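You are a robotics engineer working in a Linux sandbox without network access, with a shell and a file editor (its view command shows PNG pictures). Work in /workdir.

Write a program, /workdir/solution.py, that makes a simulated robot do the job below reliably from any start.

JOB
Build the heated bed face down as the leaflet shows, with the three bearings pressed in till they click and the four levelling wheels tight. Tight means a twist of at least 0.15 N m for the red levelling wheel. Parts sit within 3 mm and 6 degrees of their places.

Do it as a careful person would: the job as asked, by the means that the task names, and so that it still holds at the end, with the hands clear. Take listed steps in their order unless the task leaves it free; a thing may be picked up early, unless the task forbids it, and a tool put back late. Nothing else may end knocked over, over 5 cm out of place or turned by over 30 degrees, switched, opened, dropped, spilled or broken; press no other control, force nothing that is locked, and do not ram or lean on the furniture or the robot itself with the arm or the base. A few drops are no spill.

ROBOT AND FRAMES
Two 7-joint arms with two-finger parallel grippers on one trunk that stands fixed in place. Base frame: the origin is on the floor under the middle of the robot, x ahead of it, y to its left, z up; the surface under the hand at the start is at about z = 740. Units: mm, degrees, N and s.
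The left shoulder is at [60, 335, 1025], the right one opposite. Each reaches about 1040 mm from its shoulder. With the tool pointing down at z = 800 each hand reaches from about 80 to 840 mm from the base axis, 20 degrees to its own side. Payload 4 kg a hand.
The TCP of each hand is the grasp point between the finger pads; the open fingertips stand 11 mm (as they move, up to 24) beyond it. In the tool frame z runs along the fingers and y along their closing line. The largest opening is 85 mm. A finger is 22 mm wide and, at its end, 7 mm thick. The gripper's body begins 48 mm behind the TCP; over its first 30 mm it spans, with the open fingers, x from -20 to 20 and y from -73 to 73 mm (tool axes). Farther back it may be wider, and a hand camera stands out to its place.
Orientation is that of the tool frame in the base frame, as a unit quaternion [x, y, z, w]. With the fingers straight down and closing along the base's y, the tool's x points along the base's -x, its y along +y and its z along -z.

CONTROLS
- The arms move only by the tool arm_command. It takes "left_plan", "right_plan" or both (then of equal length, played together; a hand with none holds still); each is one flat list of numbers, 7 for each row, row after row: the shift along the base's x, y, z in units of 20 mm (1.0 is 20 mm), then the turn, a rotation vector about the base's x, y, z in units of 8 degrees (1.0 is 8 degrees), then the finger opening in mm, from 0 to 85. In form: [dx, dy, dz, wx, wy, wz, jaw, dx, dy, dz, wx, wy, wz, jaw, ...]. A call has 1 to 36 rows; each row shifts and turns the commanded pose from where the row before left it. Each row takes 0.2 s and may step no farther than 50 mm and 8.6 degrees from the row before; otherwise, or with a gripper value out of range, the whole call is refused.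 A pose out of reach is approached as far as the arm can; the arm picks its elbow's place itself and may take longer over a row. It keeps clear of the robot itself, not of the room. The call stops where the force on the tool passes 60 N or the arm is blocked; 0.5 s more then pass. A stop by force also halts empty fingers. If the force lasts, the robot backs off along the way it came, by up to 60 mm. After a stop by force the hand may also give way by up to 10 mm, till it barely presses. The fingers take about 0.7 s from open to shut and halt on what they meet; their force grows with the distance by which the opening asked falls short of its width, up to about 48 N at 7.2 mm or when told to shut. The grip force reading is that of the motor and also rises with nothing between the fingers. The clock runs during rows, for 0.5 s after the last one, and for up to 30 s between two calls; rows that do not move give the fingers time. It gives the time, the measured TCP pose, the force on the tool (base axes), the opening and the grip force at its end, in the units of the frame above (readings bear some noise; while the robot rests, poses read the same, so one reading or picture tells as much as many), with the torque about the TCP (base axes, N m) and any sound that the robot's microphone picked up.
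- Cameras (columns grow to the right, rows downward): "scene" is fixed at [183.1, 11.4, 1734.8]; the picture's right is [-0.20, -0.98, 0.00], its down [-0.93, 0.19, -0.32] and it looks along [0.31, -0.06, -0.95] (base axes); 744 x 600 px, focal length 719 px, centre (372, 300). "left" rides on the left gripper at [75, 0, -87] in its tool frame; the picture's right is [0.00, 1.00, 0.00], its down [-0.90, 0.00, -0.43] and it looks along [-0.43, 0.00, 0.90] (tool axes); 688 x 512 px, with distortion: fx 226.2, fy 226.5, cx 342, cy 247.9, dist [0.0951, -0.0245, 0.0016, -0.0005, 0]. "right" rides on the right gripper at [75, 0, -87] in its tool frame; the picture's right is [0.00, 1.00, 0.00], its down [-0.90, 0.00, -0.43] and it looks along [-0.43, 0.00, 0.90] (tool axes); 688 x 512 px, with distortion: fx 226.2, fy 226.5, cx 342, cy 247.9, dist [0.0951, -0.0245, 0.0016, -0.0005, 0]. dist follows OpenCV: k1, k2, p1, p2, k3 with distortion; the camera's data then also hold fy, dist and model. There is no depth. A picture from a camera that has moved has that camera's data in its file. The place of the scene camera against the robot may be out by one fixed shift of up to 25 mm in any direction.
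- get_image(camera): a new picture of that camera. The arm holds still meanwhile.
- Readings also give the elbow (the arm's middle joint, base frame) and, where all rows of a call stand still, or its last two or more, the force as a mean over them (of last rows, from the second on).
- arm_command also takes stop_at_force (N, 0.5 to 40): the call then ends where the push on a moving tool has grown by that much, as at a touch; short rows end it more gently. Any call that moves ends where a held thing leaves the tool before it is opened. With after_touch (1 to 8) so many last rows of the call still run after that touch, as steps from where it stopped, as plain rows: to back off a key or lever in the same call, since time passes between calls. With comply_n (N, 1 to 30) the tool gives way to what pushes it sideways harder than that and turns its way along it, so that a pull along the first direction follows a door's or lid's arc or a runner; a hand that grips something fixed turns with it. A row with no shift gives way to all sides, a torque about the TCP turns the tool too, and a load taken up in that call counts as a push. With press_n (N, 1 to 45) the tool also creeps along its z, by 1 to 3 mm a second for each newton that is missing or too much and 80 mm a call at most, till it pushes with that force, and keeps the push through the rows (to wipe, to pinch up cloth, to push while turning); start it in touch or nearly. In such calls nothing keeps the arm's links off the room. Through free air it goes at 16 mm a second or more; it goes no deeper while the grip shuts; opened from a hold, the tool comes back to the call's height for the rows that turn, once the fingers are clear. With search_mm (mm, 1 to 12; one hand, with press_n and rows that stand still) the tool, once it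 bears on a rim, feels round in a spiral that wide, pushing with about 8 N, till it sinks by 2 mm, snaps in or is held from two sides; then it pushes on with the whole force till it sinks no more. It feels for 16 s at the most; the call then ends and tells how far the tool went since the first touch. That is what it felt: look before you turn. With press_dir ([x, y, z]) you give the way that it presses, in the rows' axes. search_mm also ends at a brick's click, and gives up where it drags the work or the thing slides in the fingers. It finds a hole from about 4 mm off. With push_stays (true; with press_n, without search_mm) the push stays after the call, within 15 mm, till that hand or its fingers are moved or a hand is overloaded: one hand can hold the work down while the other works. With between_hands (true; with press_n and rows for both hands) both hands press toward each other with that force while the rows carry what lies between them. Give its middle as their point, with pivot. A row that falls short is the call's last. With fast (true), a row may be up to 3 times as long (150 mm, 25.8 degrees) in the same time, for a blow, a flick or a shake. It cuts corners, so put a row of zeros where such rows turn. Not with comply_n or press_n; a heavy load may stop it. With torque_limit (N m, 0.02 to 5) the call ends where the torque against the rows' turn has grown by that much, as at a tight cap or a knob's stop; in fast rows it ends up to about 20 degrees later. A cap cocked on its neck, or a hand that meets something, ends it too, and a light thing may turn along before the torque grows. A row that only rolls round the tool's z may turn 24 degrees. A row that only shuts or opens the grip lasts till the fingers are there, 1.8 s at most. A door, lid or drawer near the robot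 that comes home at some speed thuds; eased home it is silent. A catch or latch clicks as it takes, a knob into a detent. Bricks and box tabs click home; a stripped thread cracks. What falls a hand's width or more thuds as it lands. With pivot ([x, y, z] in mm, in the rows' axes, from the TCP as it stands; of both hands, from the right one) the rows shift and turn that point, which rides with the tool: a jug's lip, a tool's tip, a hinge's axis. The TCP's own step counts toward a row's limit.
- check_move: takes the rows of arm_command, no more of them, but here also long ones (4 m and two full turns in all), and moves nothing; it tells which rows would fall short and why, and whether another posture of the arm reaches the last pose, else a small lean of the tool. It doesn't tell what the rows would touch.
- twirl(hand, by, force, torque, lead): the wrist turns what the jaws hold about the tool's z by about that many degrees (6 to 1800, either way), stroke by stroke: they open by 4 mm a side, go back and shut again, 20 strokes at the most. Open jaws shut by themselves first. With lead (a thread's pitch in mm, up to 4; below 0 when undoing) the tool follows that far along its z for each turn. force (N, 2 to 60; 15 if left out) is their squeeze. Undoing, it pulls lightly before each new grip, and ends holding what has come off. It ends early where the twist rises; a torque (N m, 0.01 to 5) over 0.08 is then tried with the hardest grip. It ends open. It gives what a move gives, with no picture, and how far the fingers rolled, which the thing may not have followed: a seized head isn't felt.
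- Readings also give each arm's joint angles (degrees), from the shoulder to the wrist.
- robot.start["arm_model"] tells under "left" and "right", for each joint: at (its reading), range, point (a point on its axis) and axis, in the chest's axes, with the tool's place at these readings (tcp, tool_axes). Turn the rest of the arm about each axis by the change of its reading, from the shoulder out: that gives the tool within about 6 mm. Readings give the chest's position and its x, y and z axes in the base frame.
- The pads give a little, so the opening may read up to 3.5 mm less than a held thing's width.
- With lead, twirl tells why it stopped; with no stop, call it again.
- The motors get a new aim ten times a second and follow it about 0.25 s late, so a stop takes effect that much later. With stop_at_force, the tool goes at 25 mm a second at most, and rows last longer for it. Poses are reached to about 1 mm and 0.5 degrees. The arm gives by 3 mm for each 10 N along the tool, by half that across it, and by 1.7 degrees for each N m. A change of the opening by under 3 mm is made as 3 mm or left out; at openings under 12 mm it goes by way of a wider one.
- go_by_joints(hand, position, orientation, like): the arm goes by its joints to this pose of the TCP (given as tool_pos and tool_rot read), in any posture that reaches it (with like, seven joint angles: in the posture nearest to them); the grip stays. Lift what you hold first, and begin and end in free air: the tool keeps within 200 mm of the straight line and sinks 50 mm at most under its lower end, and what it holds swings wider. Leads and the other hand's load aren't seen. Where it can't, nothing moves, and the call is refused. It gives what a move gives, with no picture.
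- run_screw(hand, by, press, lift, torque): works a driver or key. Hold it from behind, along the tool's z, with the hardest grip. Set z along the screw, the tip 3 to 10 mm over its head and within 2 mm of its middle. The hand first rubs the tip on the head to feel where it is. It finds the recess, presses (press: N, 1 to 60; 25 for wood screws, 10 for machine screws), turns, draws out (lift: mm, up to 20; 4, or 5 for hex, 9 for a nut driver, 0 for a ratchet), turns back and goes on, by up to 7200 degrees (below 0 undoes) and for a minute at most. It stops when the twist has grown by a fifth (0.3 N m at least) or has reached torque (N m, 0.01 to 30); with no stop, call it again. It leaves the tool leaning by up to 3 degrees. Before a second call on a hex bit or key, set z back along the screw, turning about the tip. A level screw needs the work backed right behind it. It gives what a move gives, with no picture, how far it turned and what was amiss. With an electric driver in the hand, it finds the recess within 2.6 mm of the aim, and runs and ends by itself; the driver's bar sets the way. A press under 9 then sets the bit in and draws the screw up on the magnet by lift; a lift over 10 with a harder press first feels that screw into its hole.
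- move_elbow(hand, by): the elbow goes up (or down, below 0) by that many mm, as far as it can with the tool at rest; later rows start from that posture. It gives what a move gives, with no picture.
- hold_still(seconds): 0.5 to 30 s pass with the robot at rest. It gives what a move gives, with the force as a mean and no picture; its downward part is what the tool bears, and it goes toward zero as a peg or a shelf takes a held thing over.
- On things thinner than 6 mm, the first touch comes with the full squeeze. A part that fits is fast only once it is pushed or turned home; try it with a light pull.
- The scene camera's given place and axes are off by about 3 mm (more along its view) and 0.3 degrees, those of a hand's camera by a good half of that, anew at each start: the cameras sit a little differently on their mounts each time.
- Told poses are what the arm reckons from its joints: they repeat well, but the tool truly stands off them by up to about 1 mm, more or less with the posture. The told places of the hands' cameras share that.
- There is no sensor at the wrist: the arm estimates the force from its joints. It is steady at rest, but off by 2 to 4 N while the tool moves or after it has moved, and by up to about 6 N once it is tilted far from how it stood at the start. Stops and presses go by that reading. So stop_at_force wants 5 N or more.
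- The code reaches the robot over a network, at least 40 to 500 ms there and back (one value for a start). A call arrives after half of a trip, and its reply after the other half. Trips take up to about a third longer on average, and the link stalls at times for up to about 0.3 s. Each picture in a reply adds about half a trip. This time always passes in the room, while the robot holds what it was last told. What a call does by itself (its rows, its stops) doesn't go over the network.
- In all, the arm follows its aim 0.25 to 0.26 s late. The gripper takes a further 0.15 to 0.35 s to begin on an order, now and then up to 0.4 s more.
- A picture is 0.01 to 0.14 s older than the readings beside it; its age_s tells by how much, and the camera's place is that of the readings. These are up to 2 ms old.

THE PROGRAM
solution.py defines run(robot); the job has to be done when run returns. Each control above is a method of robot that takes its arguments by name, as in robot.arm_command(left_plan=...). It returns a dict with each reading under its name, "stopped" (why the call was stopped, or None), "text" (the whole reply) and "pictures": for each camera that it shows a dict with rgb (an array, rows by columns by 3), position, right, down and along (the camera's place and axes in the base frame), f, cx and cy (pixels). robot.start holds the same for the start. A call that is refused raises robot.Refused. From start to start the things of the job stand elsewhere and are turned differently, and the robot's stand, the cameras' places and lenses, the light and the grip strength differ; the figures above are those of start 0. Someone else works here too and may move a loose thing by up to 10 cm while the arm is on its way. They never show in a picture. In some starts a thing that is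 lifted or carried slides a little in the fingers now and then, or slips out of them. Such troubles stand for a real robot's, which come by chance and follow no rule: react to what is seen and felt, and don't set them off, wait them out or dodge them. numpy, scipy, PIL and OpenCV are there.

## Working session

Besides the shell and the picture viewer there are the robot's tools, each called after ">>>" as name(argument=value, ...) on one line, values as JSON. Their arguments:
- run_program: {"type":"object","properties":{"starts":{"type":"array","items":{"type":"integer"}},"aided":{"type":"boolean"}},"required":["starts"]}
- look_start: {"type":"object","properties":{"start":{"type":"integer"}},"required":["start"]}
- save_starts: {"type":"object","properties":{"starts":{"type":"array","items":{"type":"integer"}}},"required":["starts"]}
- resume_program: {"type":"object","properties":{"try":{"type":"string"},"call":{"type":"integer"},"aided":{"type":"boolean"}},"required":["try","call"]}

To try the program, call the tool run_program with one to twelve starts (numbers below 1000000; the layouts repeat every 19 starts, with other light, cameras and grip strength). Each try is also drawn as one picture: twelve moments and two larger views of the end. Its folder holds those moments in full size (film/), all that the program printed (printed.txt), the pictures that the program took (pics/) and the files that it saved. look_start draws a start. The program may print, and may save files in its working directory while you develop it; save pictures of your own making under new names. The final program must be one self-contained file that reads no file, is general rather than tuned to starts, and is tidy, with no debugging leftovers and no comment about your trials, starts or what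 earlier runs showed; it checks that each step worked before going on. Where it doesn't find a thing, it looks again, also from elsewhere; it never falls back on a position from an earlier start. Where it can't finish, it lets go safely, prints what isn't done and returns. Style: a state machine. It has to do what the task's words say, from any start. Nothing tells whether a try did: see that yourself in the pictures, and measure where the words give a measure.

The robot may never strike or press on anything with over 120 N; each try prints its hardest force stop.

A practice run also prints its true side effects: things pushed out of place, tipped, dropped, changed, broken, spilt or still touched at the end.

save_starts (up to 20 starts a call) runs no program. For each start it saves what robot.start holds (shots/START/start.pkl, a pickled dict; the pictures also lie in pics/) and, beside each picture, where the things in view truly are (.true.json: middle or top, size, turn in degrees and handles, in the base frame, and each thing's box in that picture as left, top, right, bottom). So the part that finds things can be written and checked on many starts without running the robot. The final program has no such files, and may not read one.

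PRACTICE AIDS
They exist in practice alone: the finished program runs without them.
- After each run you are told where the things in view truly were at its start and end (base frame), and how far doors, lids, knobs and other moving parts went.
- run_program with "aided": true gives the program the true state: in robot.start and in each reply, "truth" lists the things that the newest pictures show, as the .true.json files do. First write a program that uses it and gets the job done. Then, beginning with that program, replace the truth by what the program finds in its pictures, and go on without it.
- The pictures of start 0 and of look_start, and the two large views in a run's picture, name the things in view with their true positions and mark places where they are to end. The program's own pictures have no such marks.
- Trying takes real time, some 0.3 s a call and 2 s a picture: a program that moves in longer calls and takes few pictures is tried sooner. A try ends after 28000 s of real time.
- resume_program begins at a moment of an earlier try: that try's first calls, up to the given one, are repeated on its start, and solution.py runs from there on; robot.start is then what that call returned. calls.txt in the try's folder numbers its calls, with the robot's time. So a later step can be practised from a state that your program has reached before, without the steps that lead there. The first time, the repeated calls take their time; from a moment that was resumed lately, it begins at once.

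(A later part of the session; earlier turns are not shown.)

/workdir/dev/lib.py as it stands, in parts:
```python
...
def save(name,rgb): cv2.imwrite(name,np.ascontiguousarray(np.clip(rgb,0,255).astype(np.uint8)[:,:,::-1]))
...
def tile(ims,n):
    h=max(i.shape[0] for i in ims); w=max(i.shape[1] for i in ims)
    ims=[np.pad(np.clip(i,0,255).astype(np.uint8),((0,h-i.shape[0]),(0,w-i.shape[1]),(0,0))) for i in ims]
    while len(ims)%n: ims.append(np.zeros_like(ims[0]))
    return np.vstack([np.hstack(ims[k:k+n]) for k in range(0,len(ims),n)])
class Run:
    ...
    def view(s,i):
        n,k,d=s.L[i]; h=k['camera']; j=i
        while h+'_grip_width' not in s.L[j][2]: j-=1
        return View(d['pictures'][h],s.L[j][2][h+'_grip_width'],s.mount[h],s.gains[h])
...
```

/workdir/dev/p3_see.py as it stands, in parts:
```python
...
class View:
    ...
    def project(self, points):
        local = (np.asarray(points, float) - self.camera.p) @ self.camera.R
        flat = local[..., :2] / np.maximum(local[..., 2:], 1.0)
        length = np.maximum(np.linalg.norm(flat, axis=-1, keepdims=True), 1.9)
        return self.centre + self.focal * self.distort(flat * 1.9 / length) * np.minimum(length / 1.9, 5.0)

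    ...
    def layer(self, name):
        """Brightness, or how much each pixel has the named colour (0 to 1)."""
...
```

```bash
cd /workdir/dev; sed -n 271,520p p7_hands.py; cat x_sab.py x_log.py rv.sh mk.sh
```

```text
        self.go(arm, stance, step=5, stop_at_force=10)
        arm.grip(0)
        self.move(arm, Stance(at_height(goal(screw), stance.p[2]), stance.yaw), step=5, stop_at_force=12)
        plate.place = plate.place.moved(at_height(arm.measured.p - stance.p, 0))
        arm.grip(22)
        self.rise(arm)
        self.see_plate(arm, arm.look())

    # ---- fitting parts

    def follow_load(self, arm, view):
        """A load may slide down in the fingers; the picture tells by how much since it was gripped."""
        thing = arm.load
        believed, thing.place = thing.place, arm.as_gripped
        seen, support = self.see_load(arm, view, (0.05, 0.3, 3, 0.01, 0.01, 0.01))
        slide = (seen.p - arm.as_gripped.p) * UP * (support > 0.5 and abs(seen.p[2] - arm.as_gripped.p[2]) > 1.3)
        dbg('  slide', seen.p - arm.as_gripped.p, 'sup %.2f' % support, 'TAKEN' * bool(slide.any()))
        thing.place, arm.as_gripped = believed.moved(slide), arm.as_gripped.moved(slide)
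        if thing.shape is CARRIAGE:
            thing.place, _ = self.see_load(arm, view, (1, 1, 1, 1, 1, 1))

    def bring_in(self, arm, seat):
        """Lowers the load onto its seat, feeling round for the way in; gives how far above the seat it stopped."""
        thing = arm.load
        cost, angle = best_landing(self.bench, self.bench.relief(), arm, thing.shape, thing.place, seat)
        if cost == np.inf:
            raise Moved(PLATE.name)
        goal = landing(arm, thing.place, self.bench.plate.pose * seat.place, angle)
        hover = max(seat.rise + 5, 14)
        self.travel(arm, goal.shifted(hover * UP))
        for probe in PROBES:
            view = arm.look()
            self.follow_load(arm, view)
            goal = landing(arm, thing.place, self.bench.see_seat(view, self.see_plate(arm, view), seat), angle)
            if np.linalg.norm(goal.p + hover * UP - arm.aim.p) > 6:
                if not arm.can_take(goal):
                    raise Moved(PLATE.name)
                self.travel(arm, goal.shifted(hover * UP))
                continue
            self.steer(arm, goal.shifted(spin(goal.yaw + 90 * (seat.shape is BEARING)) @ probe + (seat.rise + 1.5) * UP))
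            miss = arm.measured.p - goal.p
            if self.move(arm, arm.aim.at(goal.p[2] + max(seat.rise - 4, 0)), step=1, stop_at_force=6) and seat.rise > 4:
                self.move(arm, arm.aim.at(goal.p[2]), step=3, stop_at_force=8)
            left = arm.measured.p[2] - goal.p[2]
            dbg('  probe', probe[:2], 'miss', miss[:2], (arm.measured.p - goal.p)[:2], 'left %.2f of %.1f' % (left, seat.rise), 'F', arm.force)
            if left < max(seat.rise - 6, 1.7):
                return left
            self.go(arm, arm.aim.at(goal.p[2] + hover), step=10)
        raise Setback(f"the {thing.shape.name} does not find its seat")

    def press(self, arm, forces):
        """Pushes down harder and harder until something clicks. The arm yields outward, so the push leans inward."""
        top, clicks = arm.aim, arm.clicks
        way = unit(0.13 * unit(at_height(arm.shoulder - top.p, 0)) - UP)
        for force in forces:
            if arm.clicks == clicks:
                self.move(arm, arm.aim, rest=5, press_n=force, press_dir=way.tolist())
                dbg('  press', force, arm.measured.p - top.p, arm.force)

    def ease_off(self, arm):
        """After a push the arm's aim lies deep under the tool; one long lift takes that back."""
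        arm.move(arm.aim.shifted(44 * UP))
        arm.aim = arm.measured

    def press_with_fingertips(self, arm, seat):
        """Presses a bearing that lies in its holder; tells whether it clicked."""
        clicks, over = arm.clicks, self.bench.plate.pose * seat.place
        stances = [arm.stance_for(Pose(over.p + (BEARING.height + finger_reach(0)) * UP, spin(over.yaw + yaw) @ TOOL_DOWN))
                   for yaw in BEARING.grip.turns]
        stance = min(stances, key=lambda stance: abs(stance.yaw - arm.aim.yaw))
        self.travel(arm, stance.shifted(8 * UP), jaw=0)
        self.move(arm, stance.shifted(-2 * UP), step=2, stop_at_force=6)
        dbg('  tips touch', arm.measured.p - stance.p)
        self.press(arm, (36, 45))
        if arm.clicks == clicks:
            arm.move(arm.aim.shifted(-3 * UP), step=1, rest=3)
        self.ease_off(arm)
        self.rise(arm, jaw=40)
        return arm.clicks > clicks

    def inspect(self, arm):
        """A picture from over where the hand is, and the plate's pose in it."""
        self.rise(arm)
        self.go(arm, self.lookout(arm, arm.aim))
        view = arm.look()
        return view, self.see_plate(arm, view)

    def fit_part(self, arm, seat):
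        """Puts the load on its seat, lets go and checks that it sits there."""
        dbg('FIT', seat.shape.name, seat.place.p, arm.name)
        clicks = arm.clicks
        self.bring_in(arm, seat)
        if seat.shape is BEARING and arm.clicks == clicks:
            self.press(arm, (28,))
        self.bench.fitted[seat] = self.release(arm, self.bench.plate, self.bench.plate.pose * seat.place)
        if seat.shape is BEARING:
            self.ease_off(arm)
        view, plate = self.inspect(arm)
        if seat.shape is BEARING:
            done = arm.clicks > clicks or self.press_with_fingertips(arm, seat)
            dbg('  clicked', done)
        else:
            done = sits(view, seat.shape, plate * seat.place)
        if not done:
            self.give_up(arm, self.bench.fitted.pop(seat), "does not sit in its place")

    def fell_home(self, thing):
        """Whether a thing that was astray lies on a seat of its own; if so, it counts as fitted."""
        for seat in self.bench.open_seats(SEATS):
            offset = (self.bench.plate.pose * seat.place).inverse() * thing.pose
            skew = abs(wrap(offset.yaw, seat.shape.period)) if seat.shape.period else 0.0
            if seat.shape is thing.shape and np.all(np.abs(offset.p) < (1.8, 1.8, 3)) and skew < 5 and not thing.pose.lean.any():
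                arm = max(self.arms, key=lambda arm: min(arm.spare_reach(thing.pose.p), 30) - 10 * arm.parked)
                if seat.shape is not BEARING or self.press_with_fingertips(arm, seat):
                    self.bench.fitted[seat], thing.astray = thing, False
                    thing.rest_on(self.bench.plate, self.bench.plate.pose * seat.place)
                    return True
        return False

    def bracket_skew(self, arm):
        """How far the bracket is turned about its screw, seen with the camera over its tail."""
        seat = self.bench.plate.pose * BRACKET_SEAT.place
        stance = arm.stance_for(Pose(at_height(seat.p, CRUISE), spin(seat.yaw - 90) @ TOOL_DOWN))
        low, high = arm.yaw_range(stance.p)
        self.travel(arm, Stance(stance.p, np.clip(stance.yaw, low + 8, high - 8)), jaw=70)
        view = arm.look()
        seat = self.see_plate(arm, view) * BRACKET_SEAT.place
        bracket = self.bench.fitted[BRACKET_SEAT]
        hidden = self.bench.masked(view, [thing for thing in self.bench.fitted.values() if thing is not bracket])
        skew = max(range(-30, 121, 3), key=lambda yaw: colour_match(view, BRACKET, seat.moved(by=yaw * UP), hidden)[0])
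        sighting = fit(view, BRACKET, seat.moved(by=skew * UP), (0.5, 0.5, 0.3, 0.01, 0.01, 5), hidden=hidden)
        dbg('  bracket', skew, wrap(sighting.pose.yaw - seat.yaw), (seat.inverse() * sighting.pose).p, sighting.support, sighting.count, sighting.spread[5], [t['yaw'] for t in self.robot.truth or [] if 'plate' in t['name'] or 'bracket' in t['name']])
        if sighting.support < 0.4:
            raise Setback("the cable bracket is not to be seen")
        bracket.place = BRACKET_SEAT.place.moved(by=wrap(sighting.pose.yaw - seat.yaw) * UP)
        return bracket.place.yaw

    def swing_bracket(self, arm):
        """Pinches the bracket's tail and swings it about its screw until it is square to the plate."""
        now, square = self.bench.fitted[BRACKET_SEAT].pose, self.bench.plate.pose * BRACKET_SEAT.place
        grips = [Pose(BRACKET_TAIL + finger_reach(20) * UP, spin(yaw) @ TOOL_DOWN) for yaw in BRACKET.grip.turns]
        paths = [[arm.stance_for(square.moved(by=skew * UP) * grip) for skew in np.linspace(wrap(now.yaw - square.yaw), 0, 6)] for grip in grips]
        paths = [path for path in paths if all(map(arm.can_take, path)) and abs(path[0].yaw - path[-1].yaw) < 180]
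        if not paths:
            raise Setback("no hand reaches the cable bracket")
        path = min(paths, key=lambda path: abs(path[0].yaw - arm.aim.yaw))
        self.travel(arm, path[0].shifted(36 * UP), jaw=32)
        self.go(arm, path[0], step=4, stop_at_force=8)
        arm.grip(15)
        self.move(arm, *path[1:], step=3, stop_at_force=10)
        arm.grip(30)
        self.rise(arm)

    # ---- tightening

    def hold_plate(self, arm, *way):
        """Pins the plate to the mat, so that it does not spin with a wheel."""
        self.let_plate_go()
        plate = self.bench.plate
        yaw = holding_stance(arm, plate.pose, *way).yaw
        self.travel(arm, self.lookout(arm, Stance(plate.pose.p, np.clip(yaw, *arm.yaw_range(plate.pose.p)))), jaw=60)
        self.see_plate(arm, arm.look())
        stance = holding_stance(arm, plate.pose, *way)
        if not arm.can_take(stance):
            raise Moved(PLATE.name)
        dbg('HOLD', arm.name, way, stance.p, stance.yaw)
        self.travel(arm, stance.shifted(12 * UP), jaw=0)
        self.move(arm, stance.shifted(-6 * UP), step=1.5, stop_at_force=6)
        dbg('  touch', arm.measured.p - stance.p)
        if abs(arm.measured.p[2] - stance.p[2]) > 4.5:
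            raise Setback("the holding hand did not find the plate")
        self.holder, self.holding = arm, (arm, *way)
        self.move(arm, arm.aim, rest=4, press_n=11, press_dir=[0, 0, -1], push_stays=True)

    def let_plate_go(self):
        if self.holder:
            arm = self.holder
            self.park(self.other(arm))
            self.holder = self.holding = None
            self.ease_off(arm)

    def grip_wheel(self, arm, jaw):
        if arm.grip(jaw) < WHEEL.grip.width - 3.5:
            arm.grip(WHEEL_OPENING)
            raise Setback("the fingers did not close on the wheel")

    def pull_tight(self, arm):
        """Turns the wheel on in small steps; gives the twist that falls away when the fingers let it go."""
        arm.roll(-8)
        idle = arm.twist
        self.grip_wheel(arm, WHEEL.grip.width - SQUEEZE)
        for _ in range(8):
            arm.roll(-5)
            dbg('    twist', round(arm.twist - idle, 2))
            if arm.twist - idle > WHEEL_TWIST:
                break
        loaded = arm.twist
        arm.grip(WHEEL_OPENING)
        dbg('  pulled', round(loaded - idle, 2), round(loaded - arm.twist, 2))
        return min(loaded - idle, loaded - arm.twist)

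    def reach_round_wheel(self, arm, seat):
        """Brings the open fingers round a wheel, with the wrist wound back for a full stroke."""
        wheel = self.bench.fitted[seat]
        yaw = arm.yaw_range(wheel.pose.p)[1] - 8
        self.travel(arm, self.lookout(arm, Stance(wheel.pose.p, yaw)), jaw=WHEEL_OPENING)
        view = arm.look()
        sighting = judged(view, WHEEL, wheel.pose, view.hidden)
        dbg('TURN', seat.place.p, arm.name, sighting.pose.p - wheel.pose.p, sighting.merit)
        if sighting.merit < 0.5 or apart(sighting.pose.p, wheel.pose.p) > 8:
            raise Setback("the wheel is not where it was")
        top = Stance(at_height(sighting.pose.p, BENCH + 33 + finger_reach(WHEEL.grip.width)), yaw)
        self.go(arm, top.at(CRUISE))
        self.steer(arm, top.shifted(14 * UP))
        self.go(arm, top, step=3, stop_at_force=8)
        return top

    def tighten_wheel(self, arm, seat):
        """Runs a wheel down its screw in long strokes of the wrist and pulls it tight."""
        top = self.reach_round_wheel(arm, seat)
        for _ in range(9):
            self.grip_wheel(arm, WHEEL.grip.width - 5)
            free = arm.roll(-STROKE, lead=1.5, torque_limit=0.3)
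            dbg('  stroke', round(top.yaw - arm.measured.yaw), arm.force, arm.twist)
            arm.grip(WHEEL_OPENING)
            arm.roll(top.yaw - arm.aim.yaw)
            self.steer(arm, top)
            if not free and self.pull_tight(arm) > 0.78 * WHEEL_TWIST:
                self.bench.fitted[seat].place = Pose(at_height(seat.place.p, WHEEL_SEATED))
                return
        raise Setback("the wheel does not come tight")

    def loosen_wheel(self, arm, seat):
        self.reach_round_wheel(arm, seat)
        arm.roll(-150)
        self.grip_wheel(arm, WHEEL.grip.width - SQUEEZE)
        arm.roll(150)
        arm.grip(WHEEL_OPENING)
        self.rise(arm)


MOST_SETBACKS = 40; MOST_STEPS = 300
SAB = dict(rng=None, armed=None, done=set(), modes=('rise', 'mid', 'mid', 'over', 'over'), share=1.0, only=None)
_pick0, _send0 = Hands.pick, Arm.send
def _pick(self, arm, thing, grasp, exactly=True):
    if SAB['rng'] is None: SAB['rng'] = np.random.default_rng(int(abs(self.robot.start['left_tool_pos'][0] * 1000 + self.robot.start['right_tool_pos'][1] * 10)))
    SAB['armed'] = None
    if exactly and thing not in SAB['done'] and (SAB['only'] is None or thing.shape in SAB['only']):
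        SAB['done'].add(thing)
        if SAB['rng'].random() < SAB['share']: SAB['armed'] = str(SAB['rng'].choice(SAB['modes']))
    return _pick0(self, arm, thing, grasp, exactly)
def _send(self, rows, goal, **options):
    mode = SAB['armed']
    if mode and self.load:
        d = np.sum([r[:3] for r in rows], 0) * 20; n = len(rows); k = None
        if mode == 'rise' and d[2] > 30: k = 0; rows = [np.r_[r[:3] * SAB['rng'].uniform(0.3, 1), r[3:]] for r in rows]
        if mode == 'mid' and np.hypot(*d[:2]) > 40: k = int(SAB['rng'].integers(0, n))
        if mode == 'over' and np.hypot(*d[:2]) > 40: k = max(n - int(SAB['rng'].integers(1, 4)), 0)
        if k is not None:
            SAB['armed'] = None; dbg('SABOTAGE', mode, self.load.shape.name, k, n)
            rows = [np.r_[r[:6], self.jaw + (24 if i >= k + (mode == 'rise') else 0)] for i, r in enumerate(rows[:k + 4])]
            _send0(self, rows + [np.r_[[0] * 6, self.jaw + 24]], goal); self.aim = self.measured
            reply = _send0(self, [[0] * 6 + [self.jaw]], self.aim); reply['stopped'] = 'the held thing left the tool'; return reply
    return _send0(self, rows, goal, **options)
Hands.pick, Arm.send = _pick, _send


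import pickle as _pickle, copy as _copy, time as _time, traceback as _tb
_DBG = None
RESUME = None
def dbg(*a):
    global _DBG
    if _DBG is None: _DBG = open('dbg.txt', 'w')
    with np.printoptions(precision=2, suppress=True, linewidth=200):
        print(*a, file=_DBG, flush=True)
class Log:
    def __init__(s, robot):
        s.r = robot; s.start = robot.start; s.Refused = robot.Refused; s.f = open('log.pkl', 'wb'); s.n = 0; s.t = 0; s.truth=robot.start.get('truth'); s.dump('start', {}, robot.start)
    def dump(s, n, kw, d):
        _pickle.dump((n, kw, {k: v for k, v in d.items() if k != 'pictures' or n in ('start', 'get_image')}), s.f); s.f.flush()
    def __getattr__(s, n):
        def f(**kw):
            d = getattr(s.r, n)(**kw); s.n += 1; s.dump(n, kw, d); s.t = d.get('time', s.t)
            if 'truth' in d: s.truth = d['truth']
            if n == 'get_image': dbg(f'  #{s.n} look', kw['camera'])
            elif n != 'check_move':
                std = ('time', 'chest', 'left_', 'right_', 'left joints', 'right joints')
                extra = [l for l in d['text'].split('\n') if not l.startswith(std)]
                opts = {k: v for k, v in kw.items() if 'plan' not in k and k != 'press_dir'}
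                if extra or set(opts)-{'stop_at_force'}:
                    h = kw.get('hand') or ('left' if 'left_plan' in kw else 'right')
                    dbg(f'  #{s.n} t={s.t}', n, opts, h[0], d[h + '_tool_pos'], 'F', d[h + '_force'], 'T', d[h + '_ft_torque'], 'w', d[h + '_grip_width'], '|', ' / '.join(extra)[:260])
            return d
        return f
_SHAPES = None
def _state_of(b):
    shapes = [PLATE, PAD, BRACKET, LONG_SPACER, SHORT_SPACER, CARRIAGE, WHEEL, BEARING, TRAY]
    T = [b.bench.plate] + b.bench.things if b.bench.plate else []
    ref = lambda x: None if x is None else (x.name if isinstance(x, Arm) else T.index(x))
    return dict(things=[(shapes.index(t.shape.upright), t.place.p, t.place.R, ref(t.base)) for t in T], fitted={SEATS.index(k): ref(v) for k, v in b.bench.fitted.items()},
                mat=np.packbits(b.bench.mat), tight=[SEATS.index(k) for k in b.tight],
                arms=[dict(mount=a.mount, gains=a.gains, bias=a.bias, looks=a.looks, jaw=a.jaw, parked=a.parked, aim=(a.aim.p, a.aim.yaw, a.aim.lean)) for a in b.arms])
_STATES = {}
def checkpoint(b, state):
    dbg(f'== {state.__name__} call {b.robot.n} t={b.robot.t}')
    _STATES[b.robot.n] = (state.__name__, _state_of(b)); _pickle.dump(_STATES, open('states.pkl', 'wb'))
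    _pickle.dump(dict(mount={a.name: a.mount for a in b.arms}, gains={a.name: a.gains if a.gains is not None else np.ones(3) for a in b.arms}), open('state.pkl', 'wb'))
def resumed(b, state):
    if not RESUME: return state
    name, S = _pickle.load(open(f'/workdir/runs/{RESUME[0]}/states.pkl', 'rb'))[RESUME[1]]
    shapes = [PLATE, PAD, BRACKET, LONG_SPACER, SHORT_SPACER, CARRIAGE, WHEEL, BEARING, TRAY]
    T = [Thing(shapes[k], Pose(p, R)) for k, p, R, _ in S['things']]
    for t, (_, _, _, base) in zip(T, S['things']):
        t.base = None if base is None else (b.arms[base == 'right'] if isinstance(base, str) else T[base])
        if isinstance(t.base, Arm): t.base.load = t
    b.bench.plate, b.bench.things = T[0], T[1:]; b.bench.fitted = {SEATS[k]: T[v] for k, v in S['fitted'].items()}
    b.bench.mat = np.unpackbits(S['mat'])[:CHART_SHAPE[0] * CHART_SHAPE[1]].reshape(CHART_SHAPE) > 0; b.bench.chart_mat([]); b.tight = {SEATS[k] for k in S['tight']}
    for a, d in zip(b.arms, S['arms']):
        d = dict(d); aim = d.pop('aim'); a.__dict__.update(d); a.read(b.robot.start); a.aim = Stance(*aim)
    b.interrupted = getattr(b, RESUME[2]) if len(RESUME) > 2 else None
    return getattr(b, name)
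def experiment(b):
    return None
#!/bin/bash
# condensed recovery log: rv.sh RUN
python3 - "$1" <<'PY'
import sys,re,ast
import numpy as np
best=None; n=0
for l in open('/workdir/runs/'+sys.argv[1]+'/dbg.txt'):
    l=l.rstrip()
    m=re.match(r'\s+#(\d+)',l)
    if m: n=int(m.group(1))
    if l.startswith('    rest'):
        m=float(re.search(r'merit (-?[\d.]+)',l).group(1))
        if best is None or m>best[0]: best=(m,l[4:l.index('merit')])
    elif l.startswith('LOCATE'):
        i=l.index('match'); T=ast.literal_eval(l[l.index('[',i):]); p=np.array([float(x) for x in re.findall(r'-?\d+\.\d*',(best[1] if best else l))[:3]])
        t=min(T,key=lambda t:np.linalg.norm(t[0]-p)) if T else None
        print('  #%d'%n,l[:l.index('[')],l[i:i+10],re.sub(r' +',' ',best[1]) if best else '', 'TRUE',t); best=None
    elif re.match(r'SABOT|PUT DOWN|  down|SETBACK|MOVED|FIT|.*TAKEN',l) and 'slipped' not in l or ('PICK' in l and not l.endswith(' 0 0 0') and not l.endswith('0 0.0 0.0 0.0')): print(re.sub(r' +',' ',l)[:150])
PY
#!/bin/bash
# mk.sh [extra files]: debug build.  mk.sh final: clean build.
cd /workdir/dev
if [ "$1" = final ]; then cat p[0-9]_*.py | grep -v 'dbg(' > ../solution.py
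else cat p[0-9]_*.py x_log.py "$@" > ../solution.py; fi
python3 -m py_compile ../solution.py; python3 -m pyflakes ../solution.py 2>/dev/null; date
```

```bash
cd /workdir/dev; bash rv.sh 020_start7 | cut -c1-220 | head -70; cat lib.py t11.py
```

```text
PICK cork pad right [735.9 -88.17 740. ] grasp -90 -10 0 0
PUT DOWN cork pad [ 667.09 -119.05 765.3 ] -29.79413574767517 [-5.11 -8.61 0. ]
 down [ 1.57 -0.02 0.2 ] [7.7, 62.2, -33.6, 67.4, 45.8, 57.7, 100.5]
FIT cork pad [-30. 0. 3.] right
SABOTAGE mid cork pad 12 22
  #65 LOCATE cork pad 110  match 0.77 rest 0 [624.06 0.39 751.38] yaw 144 [-0.99 -1.43] sup 0.78  TRUE ([623.0, 0.0, 751.0], 144.0, 0)
  #73 LOCATE cork pad 0  match 0.84 rest 0 [624.27 0.27 750.73] yaw 144 [0.45 0.5 ] sup 0.85  TRUE ([623.0, 0.0, 751.0], 144.0, 0)
PICK cork pad right [624.27 0.27 745.73] grasp 90 0 -15 0
PUT DOWN cork pad [ 673.54 -114.95 765.7 ] -104.72285114260825 [ 0. -0. 0.]
 down [0.17 0.64 4.03] [10.1, 64.4, -24.5, 54.7, 24.7, 65.4, 43.2]
FIT cork pad [-30. 0. 3.] right
PICK cork pad right [ 790.69 -239.88 740. ] grasp 90 10 0 0
PUT DOWN cork pad [ 656.42 -211.26 766.08] -164.82614289554098 [ 2.69 -9.79 0. ]
 down [ 0.77 0.4 -0.1 ] [3.6, 52.2, -12.8, 82.4, 15.6, 37.0, -7.2]
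FIT cork pad [30. 0. 3.] right
SABOTAGE over cork pad 21 23
  #130 LOCATE cork pad 110  match 0.75 rest 0 [591.59 13.71 747.96] yaw 84 [2.37 1.39] sup 0.77  TRUE ([590.0, 13.0, 749.0], 84.0, 2)
  #138 LOCATE cork pad 0  match 0.84 rest 0 [591.19 13.83 749.23] yaw 84 [-0.26 1.58] sup 0.85  TRUE ([590.0, 13.0, 749.0], 84.0, 2)
PICK cable bracket right [743.28 53.69 740. ] grasp -90 24 0 0
PUT DOWN cable bracket [456.93 76.33 767.42] -119.94926643563396 [ 20.63 -12.2 0. ]
 down [ 0.8 0.52 -0.2 ] [31.8, 45.8, -14.8, 106.5, 28.2, 6.2, -7.4]
SABOTAGE rise cable bracket 0 3
  #169 LOCATE cable bracket 110  match 0.81 rest 1 [455.8 74.89 749.81] yaw -35 [-0.61 -0.17] sup 0.88  TRUE ([456.0, 75.0, 750.0], -19.0, 90)
  #177 LOCATE cable bracket 0  match 0.63 rest 1 [455.57 74.95 749.73] yaw -35 [-1.16 0.1 ] sup 0.69  TRUE ([456.0, 75.0, 750.0], -19.0, 90)
PICK cable bracket right [455.57 74.95 740. ] grasp 0 -20 -4.0 0.0
PUT DOWN cable bracket [445.6 90.35 764.85] -30.000000000000057 [27.5 47.63 -0. ]
 down [ 0.22 -0.11 0.37] [8.4, 91.7, -70.0, 44.8, 22.4, 88.0, 107.7]
  #197 LOCATE cable bracket 110  match 0.81 rest 0 [437.91 94.74 748.29] yaw -29 [1.37 0.26] sup 0.85  TRUE ([437.0, 94.0, 748.0], -29.0, 0)
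  #205 LOCATE cable bracket 0  match 0.60 rest 0 [437.85 94.64 749.3 ] yaw -28 [5.54 4.38] sup 0.64  TRUE ([437.0, 94.0, 748.0], -29.0, 0)
FIT cable bracket [-62. 62. 0.] left
FIT long spacer [ 62. -62. 3.] left
SABOTAGE mid long spacer 0 30
  #244 LOCATE long spacer 110  match 0.91 rest 1 [558.74 -80.24 747.36] yaw 79 [-0.65 -1.06] sup 0.99  TRUE ([559.0, -81.0, 747.0], 169.0, 90)
  #252 LOCATE long spacer 0  match 0.90 rest 1 [558.79 -80.38 747.1 ] yaw 79 [0.09 1.93] sup 0.95  TRUE ([559.0, -81.0, 747.0], 169.0, 90)
PICK long spacer left [558.79 -80.38 740. ] grasp 180 -20 -4.0 0.0
PUT DOWN long spacer [549.15 -90.9 767.81] 225.0 [ 38.89 -38.89 0. ]
 down [ 0.14 -0.81 0.82] [73.1, 79.8, 32.5, 45.6, 20.8, 76.2, -114.9]
  #271 LOCATE long spacer 110  match 0.86 rest 0 [558.55 -81.88 748.71] yaw -18 [0.24 0.07] sup 0.99  TRUE ([558.0, -83.0, 749.0], -158.0, 0)
  #279 LOCATE long spacer 0  match 0.89 rest 0 [558.51 -82.27 748.54] yaw 9 [-0.1 -0.09] sup 0.98  TRUE ([558.0, -83.0, 749.0], -158.0, 0)
FIT long spacer [-62. -62. 3.] left
SABOTAGE mid long spacer 5 6
  #297 LOCATE long spacer 110  match 0.56 rest 0 [540.72 111.51 751.82] yaw 36 [0.02 0.05] sup 0.80  TRUE ([541.0, 111.0, 752.0], -113.0, 0)
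  #305 LOCATE long spacer 0  match 0.61 rest 0 [540.7 111.06 751.86] yaw -36 [-0.29 -0.35] sup 0.81  TRUE ([541.0, 111.0, 752.0], -113.0, 0)
FIT long spacer [ 62. -62. 3.] left
SABOTAGE over long spacer 7 9
  #323 LOCATE long spacer 110  match 0.86 rest 1 [498.74 -6.55 747.17] yaw 87 [-0.71 -0.49] sup 0.97  TRUE ([499.0, -7.0, 747.0], 177.0, 90)
  #331 LOCATE long spacer 0  match 0.87 rest 1 [498.92 -6.77 747.14] yaw 87 [-0.09 0.98] sup 0.94  TRUE ([499.0, -7.0, 747.0], 177.0, 90)
PICK long spacer left [498.92 -6.77 740. ] grasp 180 -20 -4.0 0.0
PUT DOWN long spacer [451.28 24.98 768.09] 240.0 [ 47.63 -27.5 0. ]
 down [ 0.57 0.19 -0.02] [82.6, 72.8, 39.8, 74.1, 9.6, 69.5, -123.6]
  #350 LOCATE long spacer 110  match 0.85 rest 0 [459.55 38.49 748.55] yaw 36 [-0.04 -0.28] sup 0.99  TRUE ([460.0, 38.0, 749.0], 83.0, 0)
  #358 LOCATE long spacer 0  match 0.85 rest 0 [459.49 38.26 748.65] yaw 49 [ 0.55 -0.36] sup 0.94  TRUE ([460.0, 38.0, 749.0], 83.0, 0)
FIT long spacer [ 62. -62. 3.] left
FIT long spacer [62. 62. 3.] right
FIT short spacer [-62. 62. 7.] left
SABOTAGE over short spacer 7 8
  #415 LOCATE short spacer 110  match 0.22 rest 0 [664.04 97.95 753.9 ] yaw -22 [ 0.77 -0.83] sup 0.59  TRUE ([664.0, 97.0, 754.0], -118.0, 0)
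  #423 LOCATE short spacer 0  match 0.15 rest 0 [662.61 98.55 756.34] yaw 16 [17.22 19.38] sup 0.36  TRUE ([664.0, 97.0, 754.0], -118.0, 0)
SETBACK not found: short spacer
  #455 LOCATE short spacer 110  match 0.19 rest 0 [665.4 99.39 754.11] yaw -20 [ 12.03 -12.07] sup 0.47  TRUE ([664.0, 97.0, 754.0], -118.0, 0)
  #463 LOCATE short spacer 0  match 0.15 rest 0 [663.31 99.14 755.98] yaw -3 [20.7 8.91] sup 0.36  TRUE ([664.0, 97.0, 754.0], -118.0, 0)
SETBACK not found: short spacer
  #495 LOCATE short spacer 110  match 0.19 rest 0 [664.76 99.08 754. ] yaw -32 [ 8.37 -6.63] sup 0.47  TRUE ([664.0, 97.0, 754.0], -118.0, 0)
  #503 LOCATE short spacer 0  match 0.15 rest 0 [663.21 98.86 756.07] yaw 52 [19.89 10.79] sup 0.36  TRUE ([664.0, 97.0, 754.0], -118.0, 0)
SETBACK not found: short spacer
  #535 LOCATE short spacer 110  match 0.20 rest 1 [662.56 98.41 760.3 ] yaw 160 [1.7 4.77] sup 0.43  TRUE ([664.0, 97.0, 754.0], -118.0, 0)
  #543 LOCATE short spacer 0  match 0.15 rest 0 [663.64 98.55 755.08] yaw 35 [13.32 3.93] sup 0.37  TRUE ([664.0, 97.0, 754.0], -118.0, 0)
SETBACK not found: short spacer
  #575 LOCATE short spacer 110  match 0.18 rest 0 [666.08 99.3 754.68] yaw 3 [ 11.85 -17.88] sup 0.48  TRUE ([664.0, 97.0, 754.0], -118.0, 0)
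  #583 LOCATE short spacer 0  match 0.14 rest 0 [662.79 98.7 756.07] yaw 23 [16.62 16. ] sup 0.35  TRUE ([664.0, 97.0, 754.0], -118.0, 0)
import glob,pickle,json,sys,os
def dbg(*a): pass
for f in sorted(glob.glob('/workdir/dev/p[0-9]_*.py')): exec(compile(open(f).read(),f,'exec'),globals())
np.set_printoptions(precision=2,suppress=True,linewidth=200)
def readlog(path):
    out=[]
    with open(path,'rb') as f:
        while True:
            try: out.append(pickle.load(f))
            except EOFError: return out
def save(name,rgb): cv2.imwrite(name,np.ascontiguousarray(np.clip(rgb,0,255).astype(np.uint8)[:,:,::-1]))
def truth(i):
    T={}
    for c in ['scene','left','right']:
        for t in json.load(open(f'/workdir/shots/{i}/pics/000_{c}.true.json'))['things']:
            T[(t['name'],tuple(t['centre']))]=t
    return [T[k] for k in sorted(T)]
def tile(ims,n):
    h=max(i.shape[0] for i in ims); w=max(i.shape[1] for i in ims)
    ims=[np.pad(np.clip(i,0,255).astype(np.uint8),((0,h-i.shape[0]),(0,w-i.shape[1]),(0,0))) for i in ims]
    while len(ims)%n: ims.append(np.zeros_like(ims[0]))
    return np.vstack([np.hstack(ims[k:k+n]) for k in range(0,len(ims),n)])
class Run:
        s.L=readlog(path+'/log.pkl'); s.gains={h:white_balance(s.L[0][2]['pictures'][h]['rgb']) if h in s.L[0][2].get('pictures',{}) else np.ones(3) for h in ('left','right')}
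        s.mount={'left':np.zeros(6),'right':np.zeros(6)}
        if os.path.exists(path+'/state.pkl'):
            st=pickle.load(open(path+'/state.pkl','rb')); s.mount=st['mount']; s.gains=st['gains']
        s.pics=[i for i,(n,k,d) in enumerate(s.L) if n=='get_image']
    def view(s,i):
        n,k,d=s.L[i]; h=k['camera']; j=i
        while h+'_grip_width' not in s.L[j][2]: j-=1
        return View(d['pictures'][h],s.L[j][2][h+'_grip_width'],s.mount[h],s.gains[h])
    def truth(s,i,name): return [t for t in s.L[i][2]['truth'] if name in t['name']]
def overlay(v,shape,pose,size=None,zoom=4,gain=1.3,hidden=None):
    E=[(shape.marks,None)] if len(shape.marks) else []
    if shape.colour: E.append((outline(v,shape,pose),shape.colour))
    allp=v.project(pose(np.vstack([e[:,:3] for e,_ in E]))); c=(allp.min(0)+allp.max(0))/2
    if size is None: size=int((allp.max(0)-allp.min(0)).max()+16)
    zoom=zoom if zoom<20 else zoom/size
    o=np.round(c-size/2); M=np.array([[zoom,0,-o[0]*zoom],[0,zoom,-o[1]*zoom]])
    im=cv2.warpAffine(np.clip(v.rgb*gain,0,255),M,(int(size*zoom),)*2,flags=cv2.INTER_CUBIC)
    for e,col in E:
        seen,found,px,n=find_edges(v,carried(pose,e),1.5,col,hidden); q=v.project(pose(e[:,:3]))
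        for s_,f,p,qq in zip(seen,found,px,q):
            if s_: cv2.circle(im,tuple(np.round((qq-o)*zoom).astype(int).tolist()),1,(255,255,0) if f and np.linalg.norm(p-qq)<0.8 else (255,0,255),-1)
    return im
def rect(v,pose,z,x0,x1,y0,y1,s=10,grid=5,gain=1.3):
    xs=np.arange(x0,x1,1/s); ys=np.arange(y1,y0,-1/s); X,Y=np.meshgrid(xs,ys)
    px=v.project(pose(np.stack([X,Y,X*0+z],-1))).astype(np.float32)
    im=np.clip(cv2.remap(v.rgb,px[...,0],px[...,1],cv2.INTER_CUBIC)*gain,0,255)
    for x in np.arange(np.ceil(x0/grid)*grid,x1,grid):
        for y in np.arange(np.ceil(y0/grid)*grid,y1,grid):
            cv2.circle(im,(int(round((x-x0)*s)),int(round((y1-y)*s))),2 if x==0 or y==0 else 1,(255,0,0) if x==0 or y==0 else (255,255,0),-1)
    return im
def wire(v,solids,pose,c,size,zoom,gain=1.5):
    o=np.round(v.project(pose(c))-size/2); M=np.array([[zoom,0,-o[0]*zoom],[0,zoom,-o[1]*zoom]],float)
    im=cv2.warpAffine(np.clip(v.rgb*gain,0,255),M,(int(size*zoom),)*2,flags=cv2.INTER_CUBIC)
    for s in solids:
        q=np.round((v.project(pose(s))-o)*zoom).astype(int)
        if len(s)==8:
            for i in range(8):
                for b in (1,2,4):
                    if not i&b: cv2.line(im,tuple(q[i].tolist()),tuple(q[i|b].tolist()),(255,255,0),1)
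        else:
            for p in q: cv2.circle(im,tuple(p.tolist()),1,(255,255,0),-1)
    return im
from lib import *
import time,re
# Silhouettes on the calibration views of a run: every loose thing near the plate against the truth
def dbg(*a):
    if os.environ.get('V'): print(*a)
shapes = [PLATE, PAD, BRACKET, LONG_SPACER, SHORT_SPACER, CARRIAGE, WHEEL, BEARING, TRAY]
def bench_of(run,call):
    s=pickle.load(open(f'/workdir/runs/{run}/states.pkl','rb'))[call][1]; B=Bench()
    T=[Thing(shapes[k],Pose(p,R)) for k,p,R,b in s['things']]
    for t,(k,p,R,b) in zip(T,s['things']): t.base=None if b is None else T[b]
    B.plate,B.things=T[0],T[1:]; B.fitted={SEATS[k]:T[v] for k,v in s['fitted'].items()}; return B
if __name__=='__main__':
  for run in sys.argv[1:]:
    R=Run('/workdir/runs/'+run); S=pickle.load(open(f'/workdir/runs/{run}/states.pkl','rb'))
    c1=min(k for k,v in S.items() if v[0]=='lay_pads'); pics=[i for i in R.pics if i<=c1][-10:]
    B=bench_of(run,c1)
    for t in B.things:
        vs=[v for v in map(R.view,pics) if share_in_sight(v,t.shape,t.pose)>0.9 and np.linalg.norm(v.camera.p-t.pose.p)<300][:4]
        if not t.shape.grip or len(vs)<3: continue
        t.astray=True; t0=time.time(); m,rest,pose=B.silhouettes(vs,t.shape).find(t.pose.p+[20,-15,0],60); t.astray=False
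        if pose is None: print(run,t.shape.name,'NONE'); continue
        print(run,t.shape.name,len(vs),'rest',t.shape.rests.index(rest),'err',rest.middle(pose)-t.shape.middle(t.pose),'yaw %.0f'%wrap(pose.yaw-t.pose.yaw,t.shape.period or 1e-3),'lean',pose.lean[:2],'match %.2f'%m,'%.1fs'%(time.time()-t0))
```

```bash
cd /workdir/dev; bash rv.sh 020_start13 | cut -c1-220 | head -70; ls /workdir/runs/020_start13 /workdir/runs | head -40
```

```text
PUT DOWN long spacer [ 540.54 -110.08 769.88] 2.9459978918566776e-06 [-0.11 0. 0. ]
 down [ 0.07 -0.5 0.1 ] [5.9, 53.2, -33.1, 87.7, 35.0, 49.8, 128.4]
FIT cork pad [30. 0. 3.] right
SABOTAGE mid cork pad 6 7
  #83 LOCATE cork pad 110  match 0.68 rest 0 [539.17 7.53 749.06] yaw 106 [-1.29 1.22] sup 0.69  TRUE ([538.0, 8.0, 750.0], 106.0, 2)
  #91 LOCATE cork pad 0  match 0.63 rest 0 [538.91 7.47 749.09] yaw 106 [0.98 1.49] sup 0.64  TRUE ([538.0, 8.0, 750.0], 106.0, 2)
PUT DOWN cork pad [639.8 -90.03 765.55] -164.85696197541256 [ 0.2 0.25 -0. ]
 down [ 0.61 -0.03 1.09] [27.1, 59.0, 10.7, 63.4, -11.1, 58.5, -0.9]
FIT cork pad [-30. 0. 3.] right
FIT cork pad [30. 0. 3.] right
SABOTAGE over cork pad 27 29
  #139 LOCATE cork pad 110  match 0.73 rest 0 [540.74 8.75 749.16] yaw 106 [5.48 1.2 ] sup 0.77  TRUE ([539.0, 10.0, 750.0], 106.0, 4)
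  #147 LOCATE cork pad 0  match 0.86 rest 0 [540.28 9.42 749.52] yaw 106 [3.12 0.58] sup 0.88  TRUE ([539.0, 10.0, 750.0], 106.0, 4)
FIT cable bracket [-62. 62. 0.] left
SABOTAGE mid cable bracket 28 36
  #167 LOCATE cable bracket 110  match 0.79 rest 0 [634.67 131.89 747.94] yaw 122 [-1.25 -0.46] sup 0.82  TRUE ([633.0, 132.0, 748.0], 122.0, 0)
  #175 LOCATE cable bracket 0  match 0.75 rest 0 [633.78 131.78 748. ] yaw 122 [0.22 0.05] sup 0.77  TRUE ([633.0, 132.0, 748.0], 122.0, 0)
FIT cable bracket [-62. 62. 0.] left
FIT long spacer [ 62. -62. 3.] left
SABOTAGE over long spacer 28 31
  #210 LOCATE long spacer 110  match 0.66 rest 1 [512.76 -83.74 749.28] yaw 6 [ 1.03 -6.94] sup 0.76  TRUE ([512.0, -84.0, 752.0], -15.0, 49)
  #218 LOCATE long spacer 0  match 0.58 rest 0 [512.76 -83.79 750.71] yaw -8 [ 13.49 -43.96] sup 0.70  TRUE ([512.0, -84.0, 752.0], -15.0, 49)
PICK long spacer left [518.95 -81.89 744.46] grasp 195 -10 0 0
PUT DOWN long spacer [ 553.57 -108.2 769.35] 210.9786965132776 [-5.15 8.48 0. ]
 down [-0.03 -0.39 -0.84] [35.6, 67.0, -4.8, 45.1, -5.2, 71.8, -66.8]
FIT long spacer [ 62. -62. 3.] left
SABOTAGE mid long spacer 0 7
  #247 LOCATE long spacer 110  match 0.77 rest 1 [549.18 152.23 748.56] yaw 97 [-4.8 -0.57] sup 0.87  TRUE ([549.0, 152.0, 747.0], 9.0, 90)
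  #255 LOCATE long spacer 0  match 0.64 rest 1 [549.21 152.82 746.9 ] yaw 99 [-0.76 -0.05] sup 0.71  TRUE ([549.0, 152.0, 747.0], 9.0, 90)
PICK long spacer left [549.23 152.81 740. ] grasp 180 -20 -4.0 0.0
PUT DOWN long spacer [525.9 184.49 766.88] 255.0 [ 53.13 -14.24 0. ]
 down [-0.31 -0.2 0.31] [62.1, 68.9, 33.1, 81.3, 19.3, 63.5, -129.3]
  #274 LOCATE long spacer 110  match 0.67 rest 0 [529.98 197.46 747.31] yaw -9 [-0.23 -0.82] sup 0.83  TRUE ([529.0, 197.0, 749.0], 52.0, 180)
  #282 LOCATE long spacer 0  match 0.55 rest 0 [529.2 197.64 749.26] yaw -14 [ 0.15 -0.54] sup 0.63  TRUE ([529.0, 197.0, 749.0], 52.0, 180)
FIT long spacer [ 62. -62. 3.] left
FIT long spacer [62. 62. 3.] left
SABOTAGE rise long spacer 0 3
  #339 LOCATE long spacer 110  match 0.73 rest 1 [538.01 297.5 746.96] yaw 129 [ 0.09 -0.28] sup 0.83  TRUE ([538.0, 298.0, 747.0], 39.0, 90)
  #347 LOCATE long spacer 0  match 0.66 rest 1 [538.1 297.5 746.82] yaw 129 [-0.55 4.12] sup 0.72  TRUE ([538.0, 298.0, 747.0], 39.0, 90)
PICK long spacer left [538.1 297.5 740. ] grasp 180 -30 -4.0 0.0
PUT DOWN long spacer [499.36 281.38 767.43] 270.0 [55. -0. 0.]
 down [ 0.6 0.21 -1.13] [54.0, 67.9, 34.4, 87.2, 15.8, 62.8, -131.4]
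  #366 LOCATE long spacer 110  match 0.77 rest 0 [500.34 299.76 748.44] yaw 9 [-0.1 -0.1] sup 0.92  TRUE ([500.0, 300.0, 749.0], 68.0, 180)
  #374 LOCATE long spacer 0  match 0.73 rest 0 [500.28 299.75 748.49] yaw -18 [0.3 0.32] sup 0.80  TRUE ([500.0, 300.0, 749.0], 68.0, 180)
FIT long spacer [-62. -62. 3.] left
SABOTAGE rise short spacer 0 3
  #413 LOCATE short spacer 110  match 0.53 rest 0 [ 471.47 -257.04 744.97] yaw -18 [-0.42 -0.77] sup 0.68  TRUE ([470.0, -256.0, 747.0], 106.0, 0)
  #421 LOCATE short spacer 0  match 0.48 rest 0 [ 470.64 -256.86 746.6 ] yaw -36 [-0.58 -0.32] sup 0.62  TRUE ([470.0, -256.0, 747.0], 106.0, 0)
FIT short spacer [-62. 62. 7.] right
SABOTAGE rise carriage 0 3
  #460 LOCATE carriage 110  match 0.48 rest 0 [715.71 300.06 750.79] yaw -10 [0.45 0.84] sup 0.59  TRUE ([715.0, 300.0, 751.0], -10.0, 0)
  #468 LOCATE carriage 0  match 0.29 rest 0 [715.37 300.82 752.98] yaw -10 [-0.86 -1.02] sup 0.37  TRUE ([715.0, 300.0, 751.0], -10.0, 0)
FIT carriage [ 0. 0. 21.] left
SABOTAGE rise bearing 0 3
  #505 LOCATE bearing 110  match 0.05 rest 0 [577.26 385.06 775.83] yaw -0 [ 0.68 -0.99] sup 0.21  TRUE ([586.0, 350.0, 752.0], -93.0, 11)
  #523 LOCATE bearing 110  match 0.08 rest 0 [565.5 379. 780.85] yaw -0 [ 0.14 -0.03] sup 0.32  TRUE ([586.0, 350.0, 752.0], -93.0, 11)
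  #541 LOCATE bearing 110  match 0.07 rest 0 [566.49 379.68 780.45] yaw 180 [-0.07 -0.2 ] sup 0.31  TRUE ([586.0, 350.0, 752.0], -93.0, 11)
  #559 LOCATE bearing 110  match 0.03 rest 0 [415.73 231.76 785.28] yaw 91 [-0.85 0.04] sup 0.13  TRUE ([579.0, 251.0, 752.0], -93.0, 11)
  #577 LOCATE bearing 110  match 0.08 rest 1 [689.3 384.53 762.68] yaw 9 [14.1 21.13] sup 0.29  TRUE ([586.0, 350.0, 752.0], -93.0, 11)
  #595 LOCATE bearing 110  match 0.07 rest 1 [686.52 383.08 769.97] yaw 41 [14.01 30.49] sup 0.32  TRUE ([586.0, 350.0, 752.0], -93.0, 11)
  #613 LOCATE bearing 110  match 0.10 rest 0 [570.91 379.31 780.32] yaw -1 [ 0.62 -3.16] sup 0.42  TRUE ([586.0, 350.0, 752.0], -93.0, 11)
  #631 LOCATE bearing 110  match 0.07 rest 1 [689.86 383.36 768.46] yaw 23 [14.38 27.15] sup 0.30  TRUE ([586.0, 350.0, 752.0], -93.0, 11)
  #649 LOCATE bearing 110  match 0.03 rest 0 [415.02 230.37 782.3 ] yaw 91 [-0.67 0.14] sup 0.18  TRUE ([579.0, 251.0, 752.0], -93.0, 11)
  #667 LOCATE bearing 110  match 0.06 rest 1 [688.06 383.16 768.72] yaw -10 [14.98 21.58] sup 0.28  TRUE ([586.0, 350.0, 752.0], -93.0, 11)
  #685 LOCATE bearing 110  match 0.03 rest 0 [415.05 230.87 782.5 ] yaw 91 [-0.84 0.02] sup 0.14  TRUE ([579.0, 251.0, 752.0], -93.0, 11)
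  #703 LOCATE bearing 110  match 0.07 rest 1 [682.97 384.11 765.94] yaw 27 [14.23 25.84] sup 0.28  TRUE ([586.0, 350.0, 752.0], -93.0, 11)
  #721 LOCATE bearing 110  match 0.07 rest 1 [690.4 383.27 768.7 ] yaw 52 [14.41 26.9 ] sup 0.30  TRUE ([586.0, 350.0, 752.0], -93.0, 11)
  #739 LOCATE bearing 110  match 0.03 rest 0 [415.67 234.66 785.83] yaw 91 [-0.09 0.57] sup 0.17  TRUE ([579.0, 251.0, 752.0], -93.0, 11)
  #757 LOCATE bearing 110  match 0.04 rest 0 [416.18 235.26 787.86] yaw 91 [-0.53 0.3 ] sup 0.18  TRUE ([579.0, 251.0, 752.0], -93.0, 11)
  #775 LOCATE bearing 110  match 0.07 rest 0 [569.97 378.66 781.31] yaw -0 [-0.35 0.43] sup 0.33  TRUE ([586.0, 350.0, 752.0], -93.0, 11)
/workdir/runs:
002_start3
003_start3
004_start3
005_start17
005_start6
007_start17
008_start17
009_start17
010_start17
011_start17
012_start17
013_start17
014_start19
014_start20
014_start21
014_start22
014_start23
014_start24
014_start25
014_start26
014_start27
014_start28
015_start29
015_start30
015_start31
015_start32
015_start33
015_start34
015_start35
015_start36
015_start37
016_start0
016_start17
016_start5
016_start9
017_start17
018_start1
018_start2
018_start3
```

```bash
cd /workdir/dev; cat > t12.py <<'E'
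from lib import *
from t11 import bench_of
run=sys.argv[1]; R=Run('/workdir/runs/'+run); S=pickle.load(open(f'/workdir/runs/{run}/states.pkl','rb'))
end=int(sys.argv[2]); P=np.array([float(x) for x in sys.argv[3].split(',')])
pics=[i for i in R.pics if i<=end][-4:]; ims=[]
for i in pics:
    v=R.view(i); c=v.project(P); o=np.round(c-40); z=4
    M=np.array([[z,0,-o[0]*z],[0,z,-o[1]*z]],float)
    ims.append(cv2.warpAffine(np.clip(v.rgb*1.2,0,255),M,(320,320),flags=cv2.INTER_CUBIC))
for L in sys.argv[4:]:
  for i in pics:
    v=R.view(i); c=v.project(P); o=np.round(c-40); z=4
    M=np.array([[z,0,-o[0]*z],[0,z,-o[1]*z]],float)
    ims.append(cv2.warpAffine(np.dstack([v.layer(L)*255]*3),M,(320,320),flags=cv2.INTER_NEAREST))
save('/tmp/a.png',tile(ims,4)); print(pics)
E
grep -n "LOCATE bearing" ../runs/020_start10/dbg.txt | head -5 | cut -c1-250; python3 t12.py 020_start10 563 524,159,747 pale; cp /tmp/a.png /tmp/a1.png;  python3 t12.py 020_start10 571 524,159,747 pale; cp /tmp/a.png /tmp/a2.png; python3 t12.py 020_start13 505 586,350,752 pale; python3 -c "
import cv2,numpy as np
cv2.imwrite('/tmp/a.png',np.vstack([cv2.imread(f) for f in ('/tmp/a1.png','/tmp/a2.png','/tmp/a.png')]))"
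```

```text
596:LOCATE bearing 110 [530.37 148.43 740.  ] match 0.03 [([444.0, 333.0, 752.0], -57.0, 11), ([471.0, 291.0, 752.0], -57.0, 11), ([524.0, 159.0, 748.0], -77.0, 16)]
635:LOCATE bearing 110 [530.37 148.43 740.  ] match 0.14 [([444.0, 333.0, 752.0], -57.0, 11), ([471.0, 291.0, 752.0], -57.0, 11), ([524.0, 159.0, 748.0], -77.0, 16)]
674:LOCATE bearing 110 [530.37 148.43 740.  ] match 0.15 [([444.0, 333.0, 752.0], -57.0, 11), ([471.0, 291.0, 752.0], -57.0, 11), ([524.0, 159.0, 748.0], -77.0, 16)]
685:LOCATE bearing 0 [523.58 159.06 748.71] match 0.15 [([444.0, 333.0, 752.0], -57.0, 11), ([471.0, 291.0, 752.0], -57.0, 11), ([524.0, 159.0, 748.0], -77.0, 16)]
724:LOCATE bearing 110 [530.37 148.43 740.  ] match 0.15 [([444.0, 333.0, 752.0], -57.0, 11), ([471.0, 291.0, 752.0], -57.0, 11), ([524.0, 159.0, 748.0], -77.0, 16)]
[557, 559, 561, 563]
[565, 567, 569, 571]
[499, 501, 503, 505]
```

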